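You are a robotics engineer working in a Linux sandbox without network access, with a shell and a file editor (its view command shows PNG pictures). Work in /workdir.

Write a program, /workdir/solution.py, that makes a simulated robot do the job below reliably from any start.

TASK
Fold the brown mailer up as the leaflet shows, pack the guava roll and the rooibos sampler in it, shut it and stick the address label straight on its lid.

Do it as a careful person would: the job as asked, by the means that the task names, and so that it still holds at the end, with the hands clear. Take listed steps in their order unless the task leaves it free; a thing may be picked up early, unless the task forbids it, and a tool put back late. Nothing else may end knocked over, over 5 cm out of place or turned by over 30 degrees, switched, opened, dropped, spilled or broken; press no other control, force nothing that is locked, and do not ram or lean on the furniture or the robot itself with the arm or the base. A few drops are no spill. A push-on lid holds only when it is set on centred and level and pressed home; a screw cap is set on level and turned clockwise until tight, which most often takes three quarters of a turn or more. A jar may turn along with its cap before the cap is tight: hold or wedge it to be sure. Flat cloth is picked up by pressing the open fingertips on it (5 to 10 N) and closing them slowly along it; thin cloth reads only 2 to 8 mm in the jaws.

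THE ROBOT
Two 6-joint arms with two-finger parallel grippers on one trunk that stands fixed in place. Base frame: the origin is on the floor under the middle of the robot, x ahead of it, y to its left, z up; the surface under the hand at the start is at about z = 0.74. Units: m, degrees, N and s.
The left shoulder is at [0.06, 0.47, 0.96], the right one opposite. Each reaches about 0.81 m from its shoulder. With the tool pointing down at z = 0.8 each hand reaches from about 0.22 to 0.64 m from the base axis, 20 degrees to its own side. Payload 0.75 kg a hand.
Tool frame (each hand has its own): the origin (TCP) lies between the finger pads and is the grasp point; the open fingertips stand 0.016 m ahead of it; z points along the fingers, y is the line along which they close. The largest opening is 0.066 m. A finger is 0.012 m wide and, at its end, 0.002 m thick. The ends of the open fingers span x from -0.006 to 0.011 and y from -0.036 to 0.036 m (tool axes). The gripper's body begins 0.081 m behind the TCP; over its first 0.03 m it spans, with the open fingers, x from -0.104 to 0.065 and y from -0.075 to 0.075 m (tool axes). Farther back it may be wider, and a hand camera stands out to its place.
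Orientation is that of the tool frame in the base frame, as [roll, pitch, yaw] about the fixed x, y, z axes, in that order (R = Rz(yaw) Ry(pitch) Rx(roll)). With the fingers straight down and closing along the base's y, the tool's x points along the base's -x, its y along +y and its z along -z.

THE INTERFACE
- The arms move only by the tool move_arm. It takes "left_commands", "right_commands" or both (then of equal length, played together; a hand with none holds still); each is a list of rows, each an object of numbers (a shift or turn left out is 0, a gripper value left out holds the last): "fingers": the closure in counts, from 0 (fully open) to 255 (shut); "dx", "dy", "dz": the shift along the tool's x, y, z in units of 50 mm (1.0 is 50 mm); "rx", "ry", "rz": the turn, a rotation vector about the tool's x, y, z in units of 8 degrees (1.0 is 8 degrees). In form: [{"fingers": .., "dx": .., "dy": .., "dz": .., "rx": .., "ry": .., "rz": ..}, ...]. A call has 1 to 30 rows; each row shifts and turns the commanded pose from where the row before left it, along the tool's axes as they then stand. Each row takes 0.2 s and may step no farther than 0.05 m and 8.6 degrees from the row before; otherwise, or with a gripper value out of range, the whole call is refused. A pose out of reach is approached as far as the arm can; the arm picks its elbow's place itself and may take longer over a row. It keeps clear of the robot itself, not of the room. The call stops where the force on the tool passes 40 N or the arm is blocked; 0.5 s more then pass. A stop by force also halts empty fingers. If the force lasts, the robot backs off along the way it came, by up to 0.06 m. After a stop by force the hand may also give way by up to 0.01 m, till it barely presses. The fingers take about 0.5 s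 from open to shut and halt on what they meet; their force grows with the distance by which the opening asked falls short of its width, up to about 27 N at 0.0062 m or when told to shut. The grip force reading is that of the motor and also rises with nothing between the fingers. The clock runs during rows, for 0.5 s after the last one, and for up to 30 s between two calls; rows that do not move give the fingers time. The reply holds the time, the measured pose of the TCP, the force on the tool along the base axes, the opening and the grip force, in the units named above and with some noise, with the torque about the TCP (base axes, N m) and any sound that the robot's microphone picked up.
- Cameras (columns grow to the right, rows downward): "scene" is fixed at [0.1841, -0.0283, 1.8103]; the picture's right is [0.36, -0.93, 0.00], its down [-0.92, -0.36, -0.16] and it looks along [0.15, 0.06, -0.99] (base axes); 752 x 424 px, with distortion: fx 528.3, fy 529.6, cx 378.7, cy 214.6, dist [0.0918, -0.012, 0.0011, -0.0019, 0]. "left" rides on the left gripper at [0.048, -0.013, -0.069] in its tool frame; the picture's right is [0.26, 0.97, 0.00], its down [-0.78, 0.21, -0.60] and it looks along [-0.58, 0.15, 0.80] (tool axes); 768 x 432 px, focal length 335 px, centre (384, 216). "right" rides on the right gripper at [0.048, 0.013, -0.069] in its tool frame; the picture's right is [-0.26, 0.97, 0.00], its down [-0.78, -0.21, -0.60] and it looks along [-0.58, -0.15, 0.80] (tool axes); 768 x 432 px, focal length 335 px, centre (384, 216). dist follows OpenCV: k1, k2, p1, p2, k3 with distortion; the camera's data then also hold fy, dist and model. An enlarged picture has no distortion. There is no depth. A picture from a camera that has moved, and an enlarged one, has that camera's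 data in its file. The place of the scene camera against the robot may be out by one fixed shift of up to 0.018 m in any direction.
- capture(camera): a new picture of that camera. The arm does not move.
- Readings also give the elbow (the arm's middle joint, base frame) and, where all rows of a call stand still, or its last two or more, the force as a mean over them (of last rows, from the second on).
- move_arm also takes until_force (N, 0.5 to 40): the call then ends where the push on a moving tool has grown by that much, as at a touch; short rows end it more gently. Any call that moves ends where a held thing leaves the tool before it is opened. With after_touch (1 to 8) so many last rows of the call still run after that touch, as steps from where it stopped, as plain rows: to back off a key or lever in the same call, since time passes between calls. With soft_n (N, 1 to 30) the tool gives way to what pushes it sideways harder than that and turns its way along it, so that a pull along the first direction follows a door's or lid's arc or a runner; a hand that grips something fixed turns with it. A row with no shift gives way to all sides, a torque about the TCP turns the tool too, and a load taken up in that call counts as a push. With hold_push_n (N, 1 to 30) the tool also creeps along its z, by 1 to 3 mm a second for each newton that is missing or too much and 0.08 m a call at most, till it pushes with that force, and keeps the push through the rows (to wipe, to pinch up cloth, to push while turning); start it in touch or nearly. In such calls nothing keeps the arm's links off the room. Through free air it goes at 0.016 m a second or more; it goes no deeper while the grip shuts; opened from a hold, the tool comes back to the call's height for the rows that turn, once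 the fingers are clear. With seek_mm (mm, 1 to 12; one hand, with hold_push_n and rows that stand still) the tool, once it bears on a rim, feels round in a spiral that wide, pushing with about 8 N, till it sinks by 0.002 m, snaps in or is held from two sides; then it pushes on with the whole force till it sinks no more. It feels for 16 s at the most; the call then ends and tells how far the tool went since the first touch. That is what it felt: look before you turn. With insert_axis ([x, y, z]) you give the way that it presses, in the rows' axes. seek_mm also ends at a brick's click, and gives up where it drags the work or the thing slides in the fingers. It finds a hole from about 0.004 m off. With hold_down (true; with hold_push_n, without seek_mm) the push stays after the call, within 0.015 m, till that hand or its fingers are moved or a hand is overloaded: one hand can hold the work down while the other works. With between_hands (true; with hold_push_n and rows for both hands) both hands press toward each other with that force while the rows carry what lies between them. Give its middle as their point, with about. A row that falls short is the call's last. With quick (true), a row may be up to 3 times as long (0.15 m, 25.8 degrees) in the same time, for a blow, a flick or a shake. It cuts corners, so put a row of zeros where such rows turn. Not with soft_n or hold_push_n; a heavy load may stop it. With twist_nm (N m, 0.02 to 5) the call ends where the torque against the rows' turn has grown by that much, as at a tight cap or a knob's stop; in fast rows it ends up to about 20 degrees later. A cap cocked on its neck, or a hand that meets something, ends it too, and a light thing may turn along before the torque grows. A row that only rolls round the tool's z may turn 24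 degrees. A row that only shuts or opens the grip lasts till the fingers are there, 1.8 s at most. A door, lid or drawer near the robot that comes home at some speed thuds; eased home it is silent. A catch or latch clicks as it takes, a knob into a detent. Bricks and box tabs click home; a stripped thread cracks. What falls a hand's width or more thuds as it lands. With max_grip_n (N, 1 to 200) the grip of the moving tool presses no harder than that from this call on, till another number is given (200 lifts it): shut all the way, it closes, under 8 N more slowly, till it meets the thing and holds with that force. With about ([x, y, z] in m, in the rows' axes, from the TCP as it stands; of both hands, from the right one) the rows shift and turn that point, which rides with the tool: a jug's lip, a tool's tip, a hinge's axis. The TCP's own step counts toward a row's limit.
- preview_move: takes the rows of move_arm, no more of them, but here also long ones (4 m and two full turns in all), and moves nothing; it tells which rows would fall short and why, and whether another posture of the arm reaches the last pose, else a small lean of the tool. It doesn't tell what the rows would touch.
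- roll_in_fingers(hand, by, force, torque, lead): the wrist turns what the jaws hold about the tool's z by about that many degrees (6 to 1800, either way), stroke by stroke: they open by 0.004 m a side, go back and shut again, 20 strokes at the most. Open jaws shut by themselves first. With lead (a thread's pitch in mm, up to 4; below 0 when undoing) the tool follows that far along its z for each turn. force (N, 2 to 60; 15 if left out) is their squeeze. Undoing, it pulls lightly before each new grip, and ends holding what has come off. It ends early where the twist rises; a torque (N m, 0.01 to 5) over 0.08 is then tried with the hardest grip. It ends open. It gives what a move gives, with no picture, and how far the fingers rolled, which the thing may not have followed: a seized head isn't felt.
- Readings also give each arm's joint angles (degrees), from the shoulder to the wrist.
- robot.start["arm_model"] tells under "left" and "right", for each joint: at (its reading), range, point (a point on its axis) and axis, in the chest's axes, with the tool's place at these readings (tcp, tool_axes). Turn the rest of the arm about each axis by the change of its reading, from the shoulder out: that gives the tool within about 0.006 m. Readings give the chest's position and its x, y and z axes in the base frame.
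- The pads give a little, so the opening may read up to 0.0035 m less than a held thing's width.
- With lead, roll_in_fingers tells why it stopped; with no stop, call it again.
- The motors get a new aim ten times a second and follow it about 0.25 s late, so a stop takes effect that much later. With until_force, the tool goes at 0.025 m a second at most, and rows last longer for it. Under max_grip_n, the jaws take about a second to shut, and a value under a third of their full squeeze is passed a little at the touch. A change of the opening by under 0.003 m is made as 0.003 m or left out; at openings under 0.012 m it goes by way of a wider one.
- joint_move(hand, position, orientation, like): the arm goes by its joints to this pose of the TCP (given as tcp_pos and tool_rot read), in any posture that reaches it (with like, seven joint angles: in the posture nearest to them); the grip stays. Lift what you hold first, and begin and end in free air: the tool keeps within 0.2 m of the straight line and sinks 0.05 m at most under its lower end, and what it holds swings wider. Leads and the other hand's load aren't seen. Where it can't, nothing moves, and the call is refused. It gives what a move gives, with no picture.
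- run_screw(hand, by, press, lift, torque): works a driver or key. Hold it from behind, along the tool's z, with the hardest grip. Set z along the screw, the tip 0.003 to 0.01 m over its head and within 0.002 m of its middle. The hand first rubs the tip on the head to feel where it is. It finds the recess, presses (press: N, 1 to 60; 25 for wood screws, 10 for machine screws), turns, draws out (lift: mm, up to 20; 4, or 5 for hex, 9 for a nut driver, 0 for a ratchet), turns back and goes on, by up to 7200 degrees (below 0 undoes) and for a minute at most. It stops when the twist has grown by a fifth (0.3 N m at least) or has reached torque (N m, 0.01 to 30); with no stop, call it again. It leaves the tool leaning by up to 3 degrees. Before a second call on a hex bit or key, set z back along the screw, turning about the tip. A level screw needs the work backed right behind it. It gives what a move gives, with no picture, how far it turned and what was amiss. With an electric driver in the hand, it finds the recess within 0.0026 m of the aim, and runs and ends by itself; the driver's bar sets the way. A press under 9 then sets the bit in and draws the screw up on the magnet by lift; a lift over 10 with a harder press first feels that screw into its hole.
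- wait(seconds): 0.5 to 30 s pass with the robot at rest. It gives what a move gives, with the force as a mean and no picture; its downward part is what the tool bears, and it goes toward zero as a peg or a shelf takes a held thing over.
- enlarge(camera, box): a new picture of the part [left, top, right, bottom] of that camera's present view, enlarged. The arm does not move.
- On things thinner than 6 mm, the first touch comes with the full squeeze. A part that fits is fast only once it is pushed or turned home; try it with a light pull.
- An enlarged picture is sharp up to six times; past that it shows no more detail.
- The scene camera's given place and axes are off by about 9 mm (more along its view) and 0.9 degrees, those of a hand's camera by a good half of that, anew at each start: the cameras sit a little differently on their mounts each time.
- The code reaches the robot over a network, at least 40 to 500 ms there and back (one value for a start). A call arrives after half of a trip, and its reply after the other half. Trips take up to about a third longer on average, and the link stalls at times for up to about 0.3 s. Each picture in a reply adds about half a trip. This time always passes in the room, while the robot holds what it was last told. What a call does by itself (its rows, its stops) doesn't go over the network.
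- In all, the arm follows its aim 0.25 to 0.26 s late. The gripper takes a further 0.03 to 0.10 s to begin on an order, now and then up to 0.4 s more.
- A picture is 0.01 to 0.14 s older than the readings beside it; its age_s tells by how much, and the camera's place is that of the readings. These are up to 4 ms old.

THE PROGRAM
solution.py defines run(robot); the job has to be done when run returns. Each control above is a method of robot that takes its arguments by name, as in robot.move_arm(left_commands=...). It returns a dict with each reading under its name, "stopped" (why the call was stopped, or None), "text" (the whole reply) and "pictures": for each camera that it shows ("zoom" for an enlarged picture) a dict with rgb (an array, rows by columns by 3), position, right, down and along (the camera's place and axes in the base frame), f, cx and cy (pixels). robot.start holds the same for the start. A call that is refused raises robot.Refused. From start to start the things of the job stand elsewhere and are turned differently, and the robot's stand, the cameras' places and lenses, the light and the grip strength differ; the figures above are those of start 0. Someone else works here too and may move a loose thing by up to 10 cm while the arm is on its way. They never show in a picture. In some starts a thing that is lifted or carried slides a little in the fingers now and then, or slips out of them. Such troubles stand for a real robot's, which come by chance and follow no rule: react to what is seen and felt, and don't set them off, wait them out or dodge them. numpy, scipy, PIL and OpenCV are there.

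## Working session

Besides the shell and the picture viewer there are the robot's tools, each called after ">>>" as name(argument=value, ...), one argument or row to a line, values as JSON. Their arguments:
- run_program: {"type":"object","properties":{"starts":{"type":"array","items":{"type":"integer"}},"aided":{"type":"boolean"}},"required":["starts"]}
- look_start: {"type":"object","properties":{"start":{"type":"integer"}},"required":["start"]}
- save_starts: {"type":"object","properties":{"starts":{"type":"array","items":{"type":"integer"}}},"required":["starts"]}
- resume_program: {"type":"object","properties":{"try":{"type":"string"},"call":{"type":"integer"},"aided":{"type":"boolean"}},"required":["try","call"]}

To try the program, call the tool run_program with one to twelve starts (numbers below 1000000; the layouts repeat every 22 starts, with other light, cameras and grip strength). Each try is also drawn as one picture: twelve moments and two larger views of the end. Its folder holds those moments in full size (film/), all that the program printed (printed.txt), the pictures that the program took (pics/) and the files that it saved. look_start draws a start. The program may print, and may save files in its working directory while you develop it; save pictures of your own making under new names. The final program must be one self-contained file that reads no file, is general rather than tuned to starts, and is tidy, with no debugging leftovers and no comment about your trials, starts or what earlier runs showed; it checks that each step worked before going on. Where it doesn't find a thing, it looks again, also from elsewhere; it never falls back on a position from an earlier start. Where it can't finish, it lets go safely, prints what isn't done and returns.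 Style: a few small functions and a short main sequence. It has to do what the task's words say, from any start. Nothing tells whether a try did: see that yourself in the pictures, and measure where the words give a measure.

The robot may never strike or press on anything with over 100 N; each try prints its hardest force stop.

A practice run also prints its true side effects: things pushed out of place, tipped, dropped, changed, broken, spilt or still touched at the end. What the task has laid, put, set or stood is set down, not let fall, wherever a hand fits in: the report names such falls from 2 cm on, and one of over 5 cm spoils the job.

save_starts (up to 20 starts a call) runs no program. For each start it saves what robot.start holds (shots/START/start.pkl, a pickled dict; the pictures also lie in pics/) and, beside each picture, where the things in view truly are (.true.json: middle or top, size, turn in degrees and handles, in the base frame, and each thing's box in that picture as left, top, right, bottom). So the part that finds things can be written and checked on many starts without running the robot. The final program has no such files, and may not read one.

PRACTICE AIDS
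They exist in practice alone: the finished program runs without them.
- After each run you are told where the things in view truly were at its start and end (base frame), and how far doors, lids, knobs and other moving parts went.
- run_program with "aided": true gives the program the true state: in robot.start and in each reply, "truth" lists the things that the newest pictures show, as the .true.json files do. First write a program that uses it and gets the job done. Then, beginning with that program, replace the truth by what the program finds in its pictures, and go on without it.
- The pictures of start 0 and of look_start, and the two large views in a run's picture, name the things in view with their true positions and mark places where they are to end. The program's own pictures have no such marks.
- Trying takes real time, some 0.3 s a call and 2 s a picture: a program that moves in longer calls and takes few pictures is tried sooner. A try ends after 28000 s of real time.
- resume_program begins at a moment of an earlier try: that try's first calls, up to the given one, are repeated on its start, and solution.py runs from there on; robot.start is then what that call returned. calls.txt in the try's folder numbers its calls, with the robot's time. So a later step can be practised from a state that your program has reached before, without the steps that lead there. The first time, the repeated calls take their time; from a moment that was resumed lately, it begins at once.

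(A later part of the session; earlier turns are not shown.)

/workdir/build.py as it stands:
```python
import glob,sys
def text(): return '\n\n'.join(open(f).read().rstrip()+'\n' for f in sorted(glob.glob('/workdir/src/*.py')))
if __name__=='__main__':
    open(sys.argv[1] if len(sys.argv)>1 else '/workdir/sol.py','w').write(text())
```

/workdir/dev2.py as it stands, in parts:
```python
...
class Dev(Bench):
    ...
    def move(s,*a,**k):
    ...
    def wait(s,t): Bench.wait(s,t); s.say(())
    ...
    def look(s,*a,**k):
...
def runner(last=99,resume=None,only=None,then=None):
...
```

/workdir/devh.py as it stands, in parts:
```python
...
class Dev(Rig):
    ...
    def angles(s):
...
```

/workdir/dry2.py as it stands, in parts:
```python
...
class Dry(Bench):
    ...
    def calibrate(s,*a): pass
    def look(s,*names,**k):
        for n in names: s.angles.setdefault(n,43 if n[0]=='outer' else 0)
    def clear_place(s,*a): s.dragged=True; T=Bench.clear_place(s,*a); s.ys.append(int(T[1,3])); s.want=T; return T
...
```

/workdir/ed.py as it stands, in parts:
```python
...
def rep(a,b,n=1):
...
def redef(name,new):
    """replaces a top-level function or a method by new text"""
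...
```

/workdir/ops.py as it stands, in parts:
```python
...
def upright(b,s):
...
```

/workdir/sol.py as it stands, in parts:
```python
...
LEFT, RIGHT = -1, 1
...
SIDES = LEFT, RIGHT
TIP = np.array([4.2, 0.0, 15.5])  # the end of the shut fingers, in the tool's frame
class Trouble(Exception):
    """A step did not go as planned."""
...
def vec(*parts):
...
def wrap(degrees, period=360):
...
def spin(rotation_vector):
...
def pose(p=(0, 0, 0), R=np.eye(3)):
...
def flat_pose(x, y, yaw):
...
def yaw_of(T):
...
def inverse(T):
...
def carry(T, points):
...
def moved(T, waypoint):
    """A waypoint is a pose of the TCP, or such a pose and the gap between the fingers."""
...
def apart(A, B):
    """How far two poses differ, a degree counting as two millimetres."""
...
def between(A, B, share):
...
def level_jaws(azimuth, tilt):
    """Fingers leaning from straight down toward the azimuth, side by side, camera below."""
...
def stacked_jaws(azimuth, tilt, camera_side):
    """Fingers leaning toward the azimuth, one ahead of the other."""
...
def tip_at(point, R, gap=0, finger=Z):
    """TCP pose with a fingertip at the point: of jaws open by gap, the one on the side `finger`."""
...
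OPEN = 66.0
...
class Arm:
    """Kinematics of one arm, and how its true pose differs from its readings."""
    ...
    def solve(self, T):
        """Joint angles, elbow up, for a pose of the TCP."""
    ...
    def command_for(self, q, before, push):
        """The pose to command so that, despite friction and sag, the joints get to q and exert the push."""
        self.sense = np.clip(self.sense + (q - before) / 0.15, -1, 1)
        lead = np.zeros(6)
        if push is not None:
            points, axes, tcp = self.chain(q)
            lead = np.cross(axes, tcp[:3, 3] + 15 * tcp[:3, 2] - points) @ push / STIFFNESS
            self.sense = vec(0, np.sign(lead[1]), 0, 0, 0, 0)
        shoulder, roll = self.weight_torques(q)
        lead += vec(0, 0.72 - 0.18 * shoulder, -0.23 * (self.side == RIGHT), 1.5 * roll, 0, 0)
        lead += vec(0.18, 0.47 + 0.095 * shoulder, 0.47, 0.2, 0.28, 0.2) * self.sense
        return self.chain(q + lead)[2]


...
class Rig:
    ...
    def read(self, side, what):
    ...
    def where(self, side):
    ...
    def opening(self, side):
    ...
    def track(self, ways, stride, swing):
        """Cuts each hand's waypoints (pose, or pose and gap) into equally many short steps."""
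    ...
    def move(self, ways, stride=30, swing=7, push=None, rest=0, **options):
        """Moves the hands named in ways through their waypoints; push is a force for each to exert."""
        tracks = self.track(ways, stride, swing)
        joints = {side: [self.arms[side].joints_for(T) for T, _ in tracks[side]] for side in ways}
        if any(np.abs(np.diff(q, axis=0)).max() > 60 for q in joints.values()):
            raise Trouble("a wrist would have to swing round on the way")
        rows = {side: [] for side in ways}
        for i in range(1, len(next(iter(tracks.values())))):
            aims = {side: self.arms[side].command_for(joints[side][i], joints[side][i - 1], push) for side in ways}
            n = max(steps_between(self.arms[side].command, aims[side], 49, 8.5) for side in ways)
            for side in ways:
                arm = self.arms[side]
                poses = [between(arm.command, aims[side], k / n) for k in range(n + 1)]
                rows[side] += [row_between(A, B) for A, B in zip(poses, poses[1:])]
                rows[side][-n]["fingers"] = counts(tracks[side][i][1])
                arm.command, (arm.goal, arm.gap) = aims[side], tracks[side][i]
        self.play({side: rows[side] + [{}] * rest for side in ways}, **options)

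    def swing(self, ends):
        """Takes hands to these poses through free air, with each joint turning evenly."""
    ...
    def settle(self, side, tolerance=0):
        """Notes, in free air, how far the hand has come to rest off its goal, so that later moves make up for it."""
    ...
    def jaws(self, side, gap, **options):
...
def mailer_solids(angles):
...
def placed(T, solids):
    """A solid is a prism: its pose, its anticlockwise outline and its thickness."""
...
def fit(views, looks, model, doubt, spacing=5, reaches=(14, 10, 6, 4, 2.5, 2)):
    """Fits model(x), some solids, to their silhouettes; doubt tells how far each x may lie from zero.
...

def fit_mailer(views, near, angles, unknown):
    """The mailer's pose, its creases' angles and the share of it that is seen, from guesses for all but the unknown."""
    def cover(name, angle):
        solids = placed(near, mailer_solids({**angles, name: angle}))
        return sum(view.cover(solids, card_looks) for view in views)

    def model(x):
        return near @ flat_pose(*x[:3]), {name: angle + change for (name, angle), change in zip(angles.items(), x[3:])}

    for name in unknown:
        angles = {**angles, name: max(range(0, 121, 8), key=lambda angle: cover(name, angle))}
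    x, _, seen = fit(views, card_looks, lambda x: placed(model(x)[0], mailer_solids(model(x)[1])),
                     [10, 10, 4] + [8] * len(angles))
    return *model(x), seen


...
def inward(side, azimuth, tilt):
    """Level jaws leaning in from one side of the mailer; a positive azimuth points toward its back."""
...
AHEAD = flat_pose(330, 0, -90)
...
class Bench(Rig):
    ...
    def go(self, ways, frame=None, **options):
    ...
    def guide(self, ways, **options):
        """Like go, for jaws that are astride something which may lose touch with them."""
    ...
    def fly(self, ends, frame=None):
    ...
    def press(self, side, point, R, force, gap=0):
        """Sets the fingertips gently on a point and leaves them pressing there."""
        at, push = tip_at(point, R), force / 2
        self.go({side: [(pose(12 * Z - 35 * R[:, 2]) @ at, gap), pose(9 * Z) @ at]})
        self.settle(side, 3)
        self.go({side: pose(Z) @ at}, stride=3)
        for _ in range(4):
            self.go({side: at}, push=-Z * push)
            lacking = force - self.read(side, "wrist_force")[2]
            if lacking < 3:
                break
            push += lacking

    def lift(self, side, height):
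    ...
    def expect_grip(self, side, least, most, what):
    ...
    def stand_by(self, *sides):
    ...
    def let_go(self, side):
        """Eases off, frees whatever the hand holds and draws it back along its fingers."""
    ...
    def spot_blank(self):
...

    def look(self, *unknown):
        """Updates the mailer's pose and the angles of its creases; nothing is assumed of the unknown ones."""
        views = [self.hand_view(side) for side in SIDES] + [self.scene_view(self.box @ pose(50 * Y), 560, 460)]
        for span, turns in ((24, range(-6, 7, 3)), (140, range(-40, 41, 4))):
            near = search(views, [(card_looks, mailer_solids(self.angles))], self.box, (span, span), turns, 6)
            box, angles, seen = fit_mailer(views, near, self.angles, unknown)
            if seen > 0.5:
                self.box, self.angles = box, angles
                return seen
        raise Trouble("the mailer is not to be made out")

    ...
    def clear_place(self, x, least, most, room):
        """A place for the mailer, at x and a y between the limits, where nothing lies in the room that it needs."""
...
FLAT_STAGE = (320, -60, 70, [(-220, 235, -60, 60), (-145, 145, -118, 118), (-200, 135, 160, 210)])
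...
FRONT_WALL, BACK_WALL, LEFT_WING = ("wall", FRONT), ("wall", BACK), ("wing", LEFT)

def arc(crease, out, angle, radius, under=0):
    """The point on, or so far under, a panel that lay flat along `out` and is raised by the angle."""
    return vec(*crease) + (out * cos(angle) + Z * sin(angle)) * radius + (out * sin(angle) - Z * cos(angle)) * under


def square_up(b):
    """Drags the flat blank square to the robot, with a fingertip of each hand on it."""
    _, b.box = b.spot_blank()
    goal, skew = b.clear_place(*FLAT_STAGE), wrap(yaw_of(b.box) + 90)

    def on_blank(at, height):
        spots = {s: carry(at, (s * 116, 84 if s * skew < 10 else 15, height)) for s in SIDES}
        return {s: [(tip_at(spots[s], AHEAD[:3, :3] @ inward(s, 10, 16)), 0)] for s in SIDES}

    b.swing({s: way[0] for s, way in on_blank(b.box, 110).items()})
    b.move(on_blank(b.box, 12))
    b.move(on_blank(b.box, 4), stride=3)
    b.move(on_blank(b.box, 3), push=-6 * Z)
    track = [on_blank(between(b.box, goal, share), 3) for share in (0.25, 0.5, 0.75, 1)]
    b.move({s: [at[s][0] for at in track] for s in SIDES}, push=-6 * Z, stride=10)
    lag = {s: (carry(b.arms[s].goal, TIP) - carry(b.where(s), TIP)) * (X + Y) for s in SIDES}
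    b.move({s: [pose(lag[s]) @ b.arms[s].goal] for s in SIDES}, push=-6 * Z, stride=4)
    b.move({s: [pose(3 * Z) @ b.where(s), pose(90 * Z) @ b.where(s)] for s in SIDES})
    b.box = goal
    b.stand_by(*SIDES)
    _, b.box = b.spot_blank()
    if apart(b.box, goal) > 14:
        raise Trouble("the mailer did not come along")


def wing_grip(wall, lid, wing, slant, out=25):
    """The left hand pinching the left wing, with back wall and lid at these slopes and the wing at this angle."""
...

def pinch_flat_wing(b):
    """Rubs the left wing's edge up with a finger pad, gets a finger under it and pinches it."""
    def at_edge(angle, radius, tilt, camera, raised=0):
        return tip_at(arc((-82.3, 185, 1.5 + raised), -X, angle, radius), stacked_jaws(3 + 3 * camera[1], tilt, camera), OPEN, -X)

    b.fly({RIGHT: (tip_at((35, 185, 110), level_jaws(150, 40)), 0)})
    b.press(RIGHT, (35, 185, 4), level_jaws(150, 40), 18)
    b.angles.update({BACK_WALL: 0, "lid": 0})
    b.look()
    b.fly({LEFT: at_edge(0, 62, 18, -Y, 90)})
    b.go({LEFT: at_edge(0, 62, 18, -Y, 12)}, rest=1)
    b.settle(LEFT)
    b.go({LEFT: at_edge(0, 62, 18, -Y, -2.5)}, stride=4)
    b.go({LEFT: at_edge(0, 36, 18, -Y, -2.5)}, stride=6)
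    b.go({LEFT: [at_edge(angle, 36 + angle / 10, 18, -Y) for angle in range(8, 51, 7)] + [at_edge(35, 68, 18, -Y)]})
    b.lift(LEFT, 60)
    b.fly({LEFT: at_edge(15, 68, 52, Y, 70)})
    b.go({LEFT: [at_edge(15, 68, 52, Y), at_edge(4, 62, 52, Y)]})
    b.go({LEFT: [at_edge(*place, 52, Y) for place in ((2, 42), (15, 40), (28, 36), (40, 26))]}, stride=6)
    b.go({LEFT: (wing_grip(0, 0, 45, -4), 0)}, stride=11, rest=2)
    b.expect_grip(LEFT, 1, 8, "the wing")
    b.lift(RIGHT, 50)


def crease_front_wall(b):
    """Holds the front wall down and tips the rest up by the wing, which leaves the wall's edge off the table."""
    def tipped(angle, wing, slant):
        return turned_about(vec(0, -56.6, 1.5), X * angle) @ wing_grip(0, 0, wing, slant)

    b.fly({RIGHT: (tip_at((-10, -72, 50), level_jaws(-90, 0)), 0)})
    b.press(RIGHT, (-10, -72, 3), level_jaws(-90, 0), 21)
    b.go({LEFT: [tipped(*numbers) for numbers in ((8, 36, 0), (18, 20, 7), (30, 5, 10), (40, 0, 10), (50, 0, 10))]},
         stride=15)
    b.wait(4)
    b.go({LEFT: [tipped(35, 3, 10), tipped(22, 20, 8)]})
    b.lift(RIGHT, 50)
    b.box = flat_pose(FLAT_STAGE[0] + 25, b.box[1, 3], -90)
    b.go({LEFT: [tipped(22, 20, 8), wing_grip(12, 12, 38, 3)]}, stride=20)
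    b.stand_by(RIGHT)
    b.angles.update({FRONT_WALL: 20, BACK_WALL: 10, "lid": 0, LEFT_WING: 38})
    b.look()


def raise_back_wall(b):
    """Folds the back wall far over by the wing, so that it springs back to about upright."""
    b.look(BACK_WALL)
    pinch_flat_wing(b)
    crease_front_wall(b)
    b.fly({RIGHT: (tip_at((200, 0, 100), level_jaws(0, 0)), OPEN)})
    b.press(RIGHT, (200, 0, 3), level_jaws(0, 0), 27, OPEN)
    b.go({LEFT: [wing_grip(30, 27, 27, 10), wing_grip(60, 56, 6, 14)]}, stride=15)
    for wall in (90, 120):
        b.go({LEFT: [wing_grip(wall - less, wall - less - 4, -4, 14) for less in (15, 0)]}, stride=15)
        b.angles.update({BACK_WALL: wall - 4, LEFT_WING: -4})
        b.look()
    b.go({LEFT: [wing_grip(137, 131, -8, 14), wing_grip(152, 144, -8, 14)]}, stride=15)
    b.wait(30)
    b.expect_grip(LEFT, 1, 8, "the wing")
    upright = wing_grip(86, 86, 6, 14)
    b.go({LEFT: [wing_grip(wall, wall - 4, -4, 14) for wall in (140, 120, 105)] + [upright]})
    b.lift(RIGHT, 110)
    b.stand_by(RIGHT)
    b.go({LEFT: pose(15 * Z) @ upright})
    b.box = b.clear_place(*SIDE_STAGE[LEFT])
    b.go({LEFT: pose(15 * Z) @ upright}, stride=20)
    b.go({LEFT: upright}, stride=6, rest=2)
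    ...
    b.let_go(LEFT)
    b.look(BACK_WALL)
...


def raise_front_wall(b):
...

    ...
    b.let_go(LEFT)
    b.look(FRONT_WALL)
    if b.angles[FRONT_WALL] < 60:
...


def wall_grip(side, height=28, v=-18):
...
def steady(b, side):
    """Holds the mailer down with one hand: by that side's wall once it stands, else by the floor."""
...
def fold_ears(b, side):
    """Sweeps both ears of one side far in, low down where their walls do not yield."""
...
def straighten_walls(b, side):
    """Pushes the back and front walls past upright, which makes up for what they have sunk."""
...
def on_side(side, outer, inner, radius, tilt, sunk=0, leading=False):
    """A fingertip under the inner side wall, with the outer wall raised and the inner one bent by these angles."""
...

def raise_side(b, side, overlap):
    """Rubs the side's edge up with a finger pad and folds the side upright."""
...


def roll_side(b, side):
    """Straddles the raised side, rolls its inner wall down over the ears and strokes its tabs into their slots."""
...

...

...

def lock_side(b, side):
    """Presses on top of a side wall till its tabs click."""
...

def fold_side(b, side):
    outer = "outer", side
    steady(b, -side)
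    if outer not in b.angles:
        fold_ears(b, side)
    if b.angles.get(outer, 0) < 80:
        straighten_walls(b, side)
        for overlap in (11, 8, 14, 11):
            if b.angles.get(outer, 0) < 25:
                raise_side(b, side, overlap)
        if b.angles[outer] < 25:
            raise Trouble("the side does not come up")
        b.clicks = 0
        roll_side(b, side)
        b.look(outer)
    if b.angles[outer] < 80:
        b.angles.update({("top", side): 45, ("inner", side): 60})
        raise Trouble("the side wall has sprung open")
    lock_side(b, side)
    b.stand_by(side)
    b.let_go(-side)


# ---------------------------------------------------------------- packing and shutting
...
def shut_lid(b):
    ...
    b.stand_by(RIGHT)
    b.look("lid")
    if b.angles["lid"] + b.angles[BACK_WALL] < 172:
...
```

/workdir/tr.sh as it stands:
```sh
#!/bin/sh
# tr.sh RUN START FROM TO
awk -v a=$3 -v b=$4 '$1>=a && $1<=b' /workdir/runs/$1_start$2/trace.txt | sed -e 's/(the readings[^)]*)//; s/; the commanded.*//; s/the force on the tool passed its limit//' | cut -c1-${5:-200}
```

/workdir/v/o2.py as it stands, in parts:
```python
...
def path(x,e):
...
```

View /workdir/runs/065_start115/film/03_104s.png

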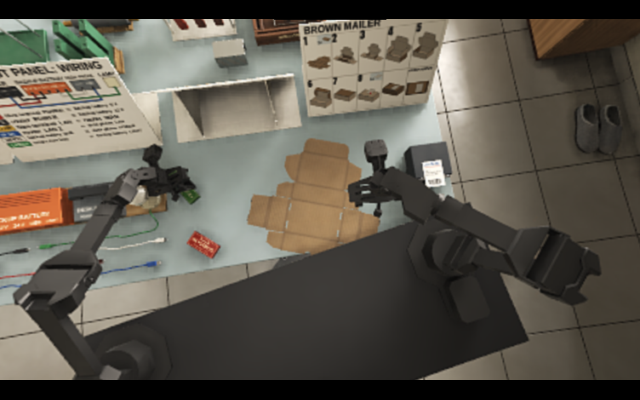

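```bash
cd /workdir && cat ed.py && python - <<'E'
from ed import *
rep('''            self.sense = vec(0, np.sign(lead[1]), 0, 0, 0, 0)
''','''            if push[2]:
                self.sense = vec(0, np.sign(lead[1]), 0, 0, 0, 0)
''')
rep('''        """Moves the hands named in ways through their waypoints; push is a force for each to exert."""
        tracks = self.track(ways, stride, swing)
''','''        """Moves the hands named in ways through their waypoints; push is a force to exert, or one for each hand."""
        tracks = self.track(ways, stride, swing)
        pushes = push if isinstance(push, dict) else dict.fromkeys(ways, push)
''')
rep("joints[side][i - 1], push) for side","joints[side][i - 1], pushes[side]) for side")
rep('''        """Sets the fingertips gently on a point and leaves them pressing there."""
        at, push = tip_at(point, R), force / 2
        self.go({side: [(pose(12 * Z - 35 * R[:, 2]) @ at, gap), pose(9 * Z) @ at]})
        self.settle(side, 3)
        self.go({side: pose(Z) @ at}, stride=3)
        for _ in range(4):
            self.go({side: at}, push=-Z * push)
            lacking = force - self.read(side, "wrist_force")[2]
            if lacking < 3:
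                break
            push += lacking
''','''        """Sets the fingertips gently on a point and leaves them pressing there; returns the push that this takes."""
        at, push = tip_at(point + Z, R), 0 * Z
        self.go({side: [(pose(11 * Z - 35 * R[:, 2]) @ at, gap), pose(8 * Z) @ at]})
        self.settle(side, 3)
        self.go({side: at}, stride=3)
        for _ in range(5):
            lacking = force - self.read(side, "wrist_force")[2]
            if abs(lacking) < 3 and push.any():
                break
            push = push - Z * min(lacking, 12)
            self.go({side: at}, push=push)
        return push

    def rub_up(self, side, before, beyond, rising, inward):
        """Slides a finger pad along the table into a flap's edge and, pushing on, lifts that edge by friction."""
        self.go({side: pose(10 * Z) @ before}, rest=1)
        self.settle(side)
        self.go({side: pose(-2 * Z) @ before}, stride=4)
        self.go({side: pose(-2 * Z) @ beyond}, stride=6)
        off = carry(inverse(self.box) @ self.where(side), TIP) - carry(rising[0], TIP)
        self.go({side: [pose(off * (X + Y)) @ T for T in rising[1:]]}, stride=5, push=8 * self.box[:3, :3] @ inward)
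''')
redef('square_up','''def square_up(b):
    """Drags the flat blank square to the robot, with a fingertip of each hand on it."""
    _, b.box = b.spot_blank()
    goal, skew = b.clear_place(*FLAT_STAGE), wrap(yaw_of(b.box) + 90)
    spots = {s: vec(s * 116, 84 if s * skew < 10 else 15, 3) for s in SIDES}
    hands = {s: AHEAD[:3, :3] @ inward(s, 10, 16) for s in SIDES}

    def on_blank(s, at, height=1):
        return tip_at(carry(at, spots[s] + height * Z), hands[s])

    b.swing({s: (on_blank(s, b.box, 110), 0) for s in SIDES})
    pushes = {s: b.press(s, spots[s], b.box[:3, :3].T @ hands[s], 12) for s in SIDES}
    b.move({s: [on_blank(s, between(b.box, goal, k / 4)) for k in (1, 2, 3, 4)] for s in SIDES}, push=pushes, stride=10)
    for _ in range(2):
        lag = {s: (carry(goal, spots[s]) - carry(b.where(s), TIP)) * (X + Y) for s in SIDES}
        b.move({s: [pose(lag[s]) @ b.arms[s].goal] for s in SIDES}, push=pushes, stride=4)
    b.move({s: [pose(3 * Z) @ b.where(s), pose(90 * Z) @ b.where(s)] for s in SIDES})
    b.box = goal
    b.stand_by(*SIDES)
    _, b.box = b.spot_blank()
    if apart(b.box, goal) > 14:
        raise Trouble("the mailer did not come along")
''')
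redef('pinch_flat_wing','''def pinch_flat_wing(b):
    """Rubs the left wing's edge up, gets a finger under it and pinches it."""
    def at_edge(angle, radius, R):
        return tip_at(arc((-82.3, 182, 1.5), -X, angle, radius), R, OPEN, -X)

    def rubbing(angle, radius):
        tilt = min(2 + 0.6 * angle, 28)
        return pose(-3 * Y) @ at_edge(angle, radius, spin(X * (16 - 0.6 * tilt)) @ stacked_jaws(0, tilt, -Y))

    b.fly({RIGHT: (tip_at((35, 185, 110), level_jaws(150, 40)), 0)})
    b.press(RIGHT, (35, 185, 4), level_jaws(150, 40), 18)
    b.angles.update({BACK_WALL: 0, "lid": 0})
    b.look()
    b.fly({LEFT: pose(90 * Z) @ rubbing(0, 62)})
    b.rub_up(LEFT, rubbing(0, 62), rubbing(0, 38), [rubbing(angle, 49) for angle in (0, 4, 12, 20, 30)], X)
    b.go({LEFT: [rubbing(45, 38), rubbing(60, 42), rubbing(35, 68)]}, stride=8)
    b.lift(LEFT, 60)
    R = stacked_jaws(6, 52, Y)
    b.fly({LEFT: pose(70 * Z) @ at_edge(15, 68, R)})
    b.go({LEFT: [at_edge(15, 68, R), at_edge(4, 62, R)]})
    b.go({LEFT: [at_edge(*place, R) for place in ((2, 42), (15, 40), (28, 36), (40, 26))]}, stride=6)
    b.go({LEFT: (wing_grip(0, 0, 45, -4), 0)}, stride=11, rest=2)
    b.expect_grip(LEFT, 1, 8, "the wing")
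    b.lift(RIGHT, 50)
''')
rep("level_jaws(-90, 0)","level_jaws(-90, 7)",0)
redef('raise_side','''def raise_side(b, side):
    """Rubs the side's edge up and folds the side upright."""
    def at(angle, radius):
        return on_side(side, angle, 0, radius, min(6 + angle / 4, 14))[0]

    b.fly({side: (at(35, 90), OPEN)})
    b.go({side: at(9, 71)})
    b.rub_up(side, at(0.3, 70), at(0.3, 45), [at(angle, 57) for angle in (0, 2, 8, 16)], -side * X)
    b.go({side: [at(25, 48), at(45, 48), at(70, 47), at(94, 44)]}, stride=10)
    b.wait(2)
    b.go({side: [at(60, 50), at(36, 64), at(40, 95)]}, stride=15)
    b.look(("outer", side))
''')
rep('''        for overlap in (11, 8, 14, 11):
            if b.angles.get(outer, 0) < 25:
                raise_side(b, side, overlap)''','''        for _ in range(4):
            if b.angles.get(outer, 0) < 25:
                raise_side(b, side)''')
E
cat > solution.py <<'E'
import sys; sys.path.insert(0,'/workdir')
import dev2; dev2.PREVIEW=False
from dev2 import *
def main(b):
    side=1
    def at(*numbers): return on_side(side, *numbers, leading=True)
    def squeezing(gap,height): return pose(-side*X*max(gap/2-6,0))@wall_grip(side,height,-8),gap
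    b.guide({side: [at(90, 140, 38, 5, 5), squeezing(36,7)]}, stride=8)
    b.guide({side: [squeezing(26,8),squeezing(20,9),squeezing(12,12),squeezing(0,14)]}, stride=3,rest=1)
    b.jaws(side, 0, max_grip_n=9)
    b.guide({side: [wall_grip(side, 6, -8)]}, stride=3)
    b.guide({side: [wall_grip(side, 6, -8)]}, push=-15 * Z, rest=2)
    b.move({side: [b.where(side)]}, push=-4 * Z)
    b.move({side: [(b.where(side), gap) for gap in (16, 30)]}, max_grip_n=200)
    b.lift(side, 85); b.clicks=0
    lock_side(b,side); b.stand_by(side); b.let_go(-side)
    assert b.clicks
run=runner(resume=('065_start110','/488'),only=main,then=9)
E
```

```text
import glob
def rep(a,b,n=1):
    hit=[f for f in glob.glob('/workdir/src/*.py') if a in open(f).read()]
    assert len(hit)==1,(len(hit),a)
    t=open(hit[0]).read(); assert n==0 or t.count(a)==n,(t.count(a),a); open(hit[0],'w').write(t.replace(a,b))
def redef(name,new):
    """replaces a top-level function or a method by new text"""
    import re
    for f in glob.glob('/workdir/src/*.py'):
        t=open(f).read(); m=re.search(r'^( *)def '+name+r'\(.*\n(?:(?:\1 +.*)?\n)*',t,re.M)
        if m:
            tail=m[0][len(m[0].rstrip('\n')):]; open(f,'w').write(t[:m.start()]+(new.strip('\n')+tail if new else '')+t[m.end():]); return
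    raise KeyError(name)
```

>>> resume_program(
  try="065_start110",
  call=488,
  aided=true,
)

```text
start 110: the program crashed; ended at 721 s after 32 calls; force stops 0; side effects: none; picture: runs/069_start110/film.png
truly, at the start (base frame, m): brown mailer middle [0.295, 0.048, 0.741], turned -63.0 degrees; guava roll middle [0.387, 0.362, 0.748], turned -71.0 degrees; brown mailer inside top [0.299, 0.05, 0.743], turned -63.0 degrees; rooibos sampler middle [0.238, 0.34, 0.749], turned -42.0 degrees; address label middle [0.528, -0.259, 0.815], turned -108.0 degrees; brown mailer right outer wall middle [0.351, -0.061, 0.741], turned to -0.0 degrees (shut 90.0, open 0.0); brown mailer right wall top middle [0.366, -0.091, 0.741], turned to 0.0 degrees (shut 90.0, open 0.0); brown mailer right back ear middle [0.423, -0.016, 0.741], turned to 0.0 degrees (shut 90.0, open 0.0); brown mailer right inner wall middle [0.38, -0.119, 0.741], turned to 0.0 degrees (shut 90.0, open 0.0); brown mailer right front ear middle [0.272, -0.092, 0.741], turned to -0.0 degrees (shut 90.0, open 0.0); brown mailer back wall middle [0.372, 0.087, 0.741], turned to -0.0 degrees (shut 90.0, open 0.0); brown mailer front wall middle [0.219, 0.01, 0.741], turned to 0.0 degrees (shut 90.0, open 0.0); brown mailer right lid wing middle [0.495, 0.033, 0.741], turned to 0.0 degrees (shut 90.0, open 0.0); brown mailer lid middle [0.448, 0.125, 0.741], turned to -0.0 degrees (shut 90.0, open 0.0); brown mailer left outer wall middle [0.24, 0.158, 0.741], turned to -0.0 degrees (shut 90.0, open 0.0); brown mailer left back ear middle [0.319, 0.189, 0.741], turned to 0.0 degrees (shut 90.0, open 0.0)
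truly, at the end (base frame, m): brown mailer middle [0.403, 0.057, 0.741], turned -89.0 degrees; guava roll middle [0.387, 0.362, 0.748], turned -71.0 degrees; brown mailer inside top [0.407, 0.057, 0.743], turned -89.0 degrees; rooibos sampler middle [0.238, 0.34, 0.749], turned -42.0 degrees; address label middle [0.528, -0.259, 0.815], turned -108.0 degrees; brown mailer left lid wing middle [0.453, 0.161, 0.856], turned to 11.4 degrees (shut 90.0, open 0.0); brown mailer right lid wing middle [0.462, -0.046, 0.856], turned to 0.1 degrees (shut 90.0, open 0.0); brown mailer right wall top middle [0.406, -0.034, 0.801], turned to 86.2 degrees (shut 90.0, open 0.0); brown mailer left wall top middle [0.401, 0.147, 0.801], turned to 87.0 degrees (shut 90.0, open 0.0); brown mailer right outer wall middle [0.406, -0.037, 0.771], turned to 89.5 degrees (shut 90.0, open 0.0); brown mailer left outer wall middle [0.401, 0.15, 0.771], turned to 89.5 degrees (shut 90.0, open 0.0); brown mailer left front ear middle [0.37, 0.146, 0.769], turned to 89.5 degrees (shut 90.0, open 0.0); brown mailer left inner wall middle [0.401, 0.143, 0.772], turned to 92.3 degrees (shut 90.0, open 0.0); brown mailer right back ear middle [0.437, -0.033, 0.769], turned to 89.5 degrees (shut 90.0, open 0.0); brown mailer left back ear middle [0.432, 0.147, 0.769], turned to 89.5 degrees (shut 90.0, open 0.0); label feeder middle [0.568, -0.272, 0.777], turned -108.0 degrees
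truly, parts that move: brown mailer right outer wall turns from 90 (shut) to 0 (open) degrees: -0 at the start, -0 to 90.5 on the way, 89.5 at the end; brown mailer right wall top turns from 90 (shut) to 0 (open) degrees: 0 at the start, -0.2 to 99 on the way, 86.2 at the end; brown mailer right back ear turns from 90 (shut) to 0 (open) degrees: 0 at the start, -11.5 to 155.3 on the way, 89.5 at the end; brown mailer right inner wall turns from 90 (shut) to 0 (open) degrees: 0 at the start, -0.2 to 110.4 on the way, 93.1 at the end; brown mailer right front ear turns from 90 (shut) to 0 (open) degrees: -0 at the start, -5.9 to 154.5 on the way, 89.5 at the end; brown mailer back wall turns from 90 (shut) to 0 (open) degrees: -0 at the start, -0 to 92.4 on the way, 90.7 at the end; brown mailer front wall turns from 90 (shut) to 0 (open) degrees: 0 at the start, 0 to 138.8 on the way, 90.7 at the end; brown mailer right lid wing turns from 90 (shut) to 0 (open) degrees: 0 at the start, -1.7 to 8.2 on the way, 0.1 at the end
Traceback (most recent call last):
  File "/workdir/dev2.py", line 99, in run
    if only: only(b)
             ~~~~^^^
  File "solution.py", line 17, in main
    assert b.clicks
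           ^^^^^^^^
AssertionError
```

```bash
cd /workdir && ./tr.sh 069 110 0 9999 140
```

```text
489 guide:744 R(78,-6,32)e(0,0,0)F(7,-4,2)g34.4 B(-1,2,1,0) RiW=38  STOP stopped in row 2 (right hand): the held thing left the tool
490 guide:744 R(78,-7,30)e(-0,2,4)F(3,-2,4)g34.1 B(-1,2,2,0) RiW=42 
491 guide:744 R(77,-4,16)e(-1,4,9)F(18,-13,6)g34.4 B(-2,3,2,0) RiW=51 
492 guide:744 R(82,-4,15)e(0,0,0)F(6,-4,-0)g26.4 B(-3,4,1,0) RWT=90 RiW=72  STOP stopped in row 3 (right hand): the held thing left the tool
493 guide:744 R(82,-5,14)e(-1,3,6)F(14,-12,4)g26.4 B(-3,4,1,0) 
494 guide:744 R(83,-3,15)e(0,0,0)F(1,-2,-1)g20.8 B(-5,6,2,0) RWT=78 RiW=92  STOP stopped in row 3 (right hand): the held thing left the tool
495 guide:744 R(83,-5,14)e(-3,3,5)F(-10,10,-5)g20.8 B(-4,5,2,0) 
496 guide:744 R(87,-6,15)e(0,0,0)F(3,-3,-1)g13.0 B(-4,5,1,-1) RWT=69 RiW=109  STOP stopped in row 3 (right hand): the held thing left the to
497 guide:744 R(88,-7,14)e(-2,1,2)F(-20,15,-4)g13.6 B(-4,5,1,-1) 
498 guide:744 R(89,-8,15)e(-1,0,1)F(-16,10,-3)g8.1 B(-2,4,2,-1) 
499  R(89,-8,16)e(-1,-0,2)F(-14,11,-10)g8.7 B(-2,3,3,-1)t1 
500 guide:744 R(88,-7,14)e(-2,1,8)F(-2,0,7)g8.7 B(-3,4,2,0) 
501 guide:744 R(89,-8,7)e(-1,-0,1)F(3,-5,12)g9.3 B(-3,4,2,0) RWT=80 RiW=100  >>heard: click, click
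502  R(89,-9,5)e(0,-0,-1)F(-12,10,7)g9.0 B(-3,4,2,0) 
503  R(89,-9,5)e(0,-0,-0)F(13,-12,2)g29.8 B(-3,4,2,0) 
504  R(87,-7,97)e(-2,2,7)F(1,-2,-6)g29.8 B(-3,4,2,0) 
505 press:756 R(86,-6,79)e(-2,2,8)F(-4,3,5)g0.0 B(-3,4,2,0) 
506 press:758 R(88,-7,63)e(-0,1,0)F(-3,3,5)g0.0 B(-3,4,2,0) 
507 press:764 R(88,-7,63)e(-0,1,-0)F(6,-6,15)g0.0 B(-3,4,2,0) 
508 press:764 R(88,-7,62)e(-1,1,-1)F(5,-5,21)g0.0 B(-3,4,2,0) RWT=86 RiW=94 
509 lock_side:1180 R(91,-7,101)e(3,1,-2)F(2,-2,-7)g0.0 B(-3,4,2,0) 
510 press:756 R(91,-7,70)e(2,1,-1)F(-0,2,5)g0.0 B(-3,4,2,0) 
511 press:758 R(91,-7,62)e(3,1,-1)F(2,0,5)g0.0 B(-3,4,2,0) 
512 press:764 R(91,-7,62)e(3,1,-1)F(4,-2,15)g0.0 B(-3,4,2,0) 
513 press:764 R(91,-7,62)e(3,1,-1)F(-2,2,25)g0.0 B(-3,4,2,0) 
514 press:764 R(91,-7,62)e(3,1,-1)F(6,-5,29)g0.0 B(-3,4,2,0) 
515 lock_side:1180 R(90,-7,102)e(2,1,-1)F(2,-1,-6)g0.0 B(-3,4,2,0) 
516 stand_by:784 R(254,-28,158)e(0,1,-2)F(-9,13,-1)g65.7 B(-3,4,2,0) 
517 let_go:789 L(-93,-15,27)e(-5,5,0)F(-0,1,-4)g8.4 B(-4,4,2,-1) 
518 let_go:791 L(-93,-15,27)e(-5,5,0)F(1,0,-4)g33.5 B(-4,4,1,-1) 
519 let_go:793 L(-90,-12,115)e(-2,7,13)F(-2,-0,-8)g33.5 B(-4,4,1,-1) 
520 stand_by:784 L(-258,-11,168)e(-2,0,8)F(5,13,1)g66.0 B(-4,4,1,-1) 
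```

```bash
cd /workdir && python - <<'E'
from ed import *
redef('fit_mailer','''def fit_mailer(views, near, angles, states):
    """The mailer's pose, its creases' angles and the share of it that is seen, if it is about in one of the states."""
    def cover(state):
        solids = placed(near, mailer_solids({**angles, **state}))
        return sum(view.cover(solids, card_looks) for view in views)

    def model(x):
        return near @ flat_pose(*x[:3]), {name: angle + change for (name, angle), change in zip(angles.items(), x[3:])}

    angles = {**angles, **max(states, key=cover, default={})}
    x, _, seen = fit(views, card_looks, lambda x: placed(model(x)[0], mailer_solids(model(x)[1])),
                     [10, 10, 4] + [8] * len(angles))
    return *model(x), seen
''')
rep('''    def look(self, *unknown):
        """Updates the mailer's pose and the angles of its creases; nothing is assumed of the unknown ones."""''','''    def look(self, states=()):
        """Updates the mailer's pose and the angles of its creases; states are ways in which some of them may stand."""''')
rep("self.angles, unknown)","self.angles, states)")
rep('''def arc(crease''','''def any_angle(panel):
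    return [{panel: angle} for angle in range(0, 121, 8)]


def arc(crease''')
rep("b.look(BACK_WALL)","b.look(any_angle(BACK_WALL))",0)
rep("b.look(FRONT_WALL)","b.look(any_angle(FRONT_WALL))",0)
rep('b.look("lid")','b.look(any_angle("lid"))',0)
rep('b.look(("outer", side))','b.look(any_angle(("outer", side)))',0)
redef('roll_side','''def rolled(side, outer):
    """A rolled side wall, which has sprung half open unless its outer wall is upright."""
    return {("outer", side): outer, ("top", side): 85 if outer > 80 else 53, ("inner", side): 95 if outer > 80 else 47}


def straddle_side(b, side):
    """Pushes the raised side upright with one finger and bends its inner wall down over the ears with the other."""
    def at(*numbers):
        return on_side(side, *numbers, leading=True)

    def outside(u, w):
        return tip_at((side * u, -8, w), stacked_jaws(90 + side * 64, 38, Y), OPEN, side * X), OPEN

    if ("inner", side) in b.angles:
        b.fly({side: outside(165, 100)})
        b.go({side: [outside(165, 30), outside(140, 36), outside(118, 47), outside(97, 50)]}, stride=10)
    else:
        b.go({side: [moved(pose((side * 15, 0, height)), at(36, 0, 64, 14)) for height in (45, 0)]})
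        b.go({side: [at(50, 0, 50, 15), at(70, 0, 46, 20), at(90, 0, 42, 25), at(90, 30, 40, 25), at(90, 60, 38, 25, 2)]},
             stride=9)
    b.angles.update(rolled(side, 48))
    b.guide({side: [at(90, inner, 38, tilt, 5) for inner, tilt in ((90, 20), (115, 12), (140, 5))]}, stride=8)


def squeeze_side(b, side):
    """Squeezes the inner wall home, low down and rising so that its tabs clear the floor, and strokes it down."""
    def at(gap, height):
        return pose(-side * X * max(gap / 2 - 6, 0)) @ wall_grip(side, height, -8), gap

    for rise in (2, 4, 6):
        b.guide({side: [at(36, 6)]}, stride=8)
        b.guide({side: [at(gap, 7 + k * rise) for k, gap in enumerate((26, 20, 12, 0))]}, stride=3, rest=1)
        if b.opening(side) < 12:
            break
    b.expect_grip(side, 5, 12, "the side wall squeezed shut")
    b.jaws(side, 0, max_grip_n=9)
    b.guide({side: [at(0, 6)]}, stride=3)
    b.guide({side: [at(0, 6)]}, push=-15 * Z, rest=2)
    b.move({side: [b.where(side)]}, push=-4 * Z)
    b.move({side: [(b.where(side), gap) for gap in (16, 30)]}, max_grip_n=200)
    b.angles.update(rolled(side, 90))
    b.lift(side, 85)
''')
redef('fold_side','''def fold_side(b, side):
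    outer, outcomes = ("outer", side), [rolled(side, angle) for angle in (15, 32, 48, 64, 90)]
    b.look(outcomes if ("inner", side) in b.angles else ())
    steady(b, -side)
    if outer not in b.angles:
        fold_ears(b, side)
    if b.angles.get(outer, 0) < 80:
        straighten_walls(b, side)
        for _ in range(4):
            if b.angles.get(outer, 0) < 25 and ("inner", side) not in b.angles:
                raise_side(b, side)
        if b.angles[outer] < 25:
            raise Trouble("the side does not come up")
        b.clicks = 0
        straddle_side(b, side)
        squeeze_side(b, side)
    lock_side(b, side)
    b.stand_by(side)
    b.let_go(-side)
    b.look(outcomes)
    if b.angles[outer] < 80 or not b.clicks:
        raise Trouble("its tabs have not clicked home")
''')
E
sed -i "s/    def look(s,\*names,\*\*k):/    def look(s,states=()):/; s/        for n in names: s.angles.setdefault/        s.clicks=1\n        for n in (states[0] if states else ()): s.angles.setdefault/" dry2.py
python - <<'E'
import sys; sys.path.insert(0,'/workdir')
import build; open('sol.py','w').write(build.text())
from sol import *
np.set_printoptions(suppress=True,precision=0)
for side,x,ys in((-1,405,(-60,70)),(-1,430,(-60,70)),(1,390,(-40,110))):
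    for y in ys:
        for yaw in(-96,-84):
            print(side,x,y,yaw,[round(Arm(side).solve(flat_pose(x,y,yaw)@tip_at((side*u,-8,w),stacked_jaws(90+side*64,38,Y),OPEN,side*X))[5]) for u,w in((165,100),(165,30),(97,50))],end=' | ')
    print()
E
OMP_NUM_THREADS=1 ST=2-8 python dry2.py 0 1 5 12 19 21 2>&1 | cut -c1-220
```

```text
-1 405 -60 -96 [-157, -179, -150] | -1 405 -60 -84 [-128, 178, -113] | -1 405 70 -96 [176, 152, 170] | -1 405 70 -84 [-177, 137, 168] | 
-1 430 -60 -96 [-156, -175, -149] | -1 430 -60 -84 [-131, -169, -117] | -1 430 70 -96 [178, 157, 175] | -1 430 70 -84 [-175, 146, 177] | 
1 390 -40 -96 [-169, 135, 175] | 1 390 -40 -84 [-180, 153, 175] | 1 390 110 -96 [-105, -129, -91] | 1 390 110 -84 [-143, -164, -133] | 

raise_back_wall:1004>pinch_flat_wing:975 L.rail/guava=10@1x2
raise_back_wall:1004>pinch_flat_wing:976 L.rail/guava=7@12x2
raise_back_wall:1004>pinch_flat_wing:974 L.q5=6@5x2
raise_back_wall:1004>pinch_flat_wing:977 L.q5=6@5x2
raise_front_wall:1040 R.rail/plate=13@0x6
raise_front_wall:1042 hands=16@12x6
raise_front_wall:1044 hands=16@21x6
squeeze_side:1182>guide:743 hands=16@12x6
fold_side:1210>fold_ears:1107 R.cam/label=2@0 L.cam/guava=4@12
```

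```bash
cd /workdir && python - <<'E'
import sys; sys.path.insert(0,'/workdir')
from sol import *
for tilt,az in((25,15),(22,25),(20,20)):
  print(tilt,az)
  for side,x,ys in((-1,405,(-60,70)),(-1,430,(-60,70)),(1,390,(-40,110))):
    print([[round(Arm(side).solve(flat_pose(x,y,yaw)@tip_at((side*u,-8,w),stacked_jaws(90+side*(90-az),tilt,Y),55,side*X))[5]) for u,w in((150,100),(150,32),(97,50))] for y in ys for yaw in(-96,-84)])
  for side,x,ys in((-1,430,(70,)),(1,400,(-40,))): print('  normal',[[round(Arm(side).solve(flat_pose(x,y,yaw)@on_side(side,*n,leading=True)[0])[5]) for n in((50,0,50,15),(70,0,46,20),(90,0,42,25),(90,60,38,25))] for y in ys for yaw in(-96,-84)])
E
```

```text
25 15
[[-142, -148, -137], [-122, -128, -117], [-164, -174, -161], [-147, -162, -144]]
[[-143, -149, -138], [-125, -130, -120], [-164, -173, -161], [-148, -161, -145]]
[[-140, -154, -136], [-158, -169, -155], [-113, -117, -109], [-134, -139, -129]]
  normal [[-168, -166, -166, -162], [-154, -151, -150, -145]]
  normal [[-147, -143, -141, -137], [-163, -161, -160, -156]]
22 25
[[-125, -129, -119], [-104, -106, -99], [-146, -155, -141], [-126, -136, -120]]
[[-127, -130, -121], [-107, -109, -102], [-147, -155, -142], [-128, -137, -123]]
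[[-118, -126, -112], [-140, -148, -135], [-96, -97, -92], [-117, -120, -112]]
  normal [[-168, -166, -166, -162], [-154, -151, -150, -145]]
  normal [[-147, -143, -141, -137], [-163, -161, -160, -156]]
20 20
[[-129, -133, -124], [-110, -112, -106], [-149, -156, -144], [-131, -139, -125]]
[[-131, -134, -126], [-113, -115, -108], [-150, -156, -145], [-133, -140, -127]]
[[-124, -131, -118], [-143, -150, -138], [-103, -104, -99], [-122, -125, -117]]
  normal [[-168, -166, -166, -162], [-154, -151, -150, -145]]
  normal [[-147, -143, -141, -137], [-163, -161, -160, -156]]
```

```bash
cd /workdir && python - <<'E'
from ed import *
rep('''    def outside(u, w):
        return tip_at((side * u, -8, w), stacked_jaws(90 + side * 64, 38, Y), OPEN, side * X), OPEN
''','''    def outside(u, w, gap=55):
        return tip_at((side * u, -8, w), stacked_jaws(90 + side * 70, 25, Y), gap, side * X), gap
''')
rep('''outside(165, 100)})
        b.go({side: [outside(165, 30), outside(140, 36), outside(118, 47), outside(97, 50)]}, stride=10)''','''outside(156, 100)})
        b.go({side: [outside(156, 28), outside(138, 37), outside(118, 47), outside(97, 50, OPEN)]}, stride=10)''')
E
printf "import sys; sys.path.insert(0,'/workdir')\nfrom dev2 import *\nrun=runner()\n" > stub.py; cp stub.py solution.py
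```

```text
(no output)
```

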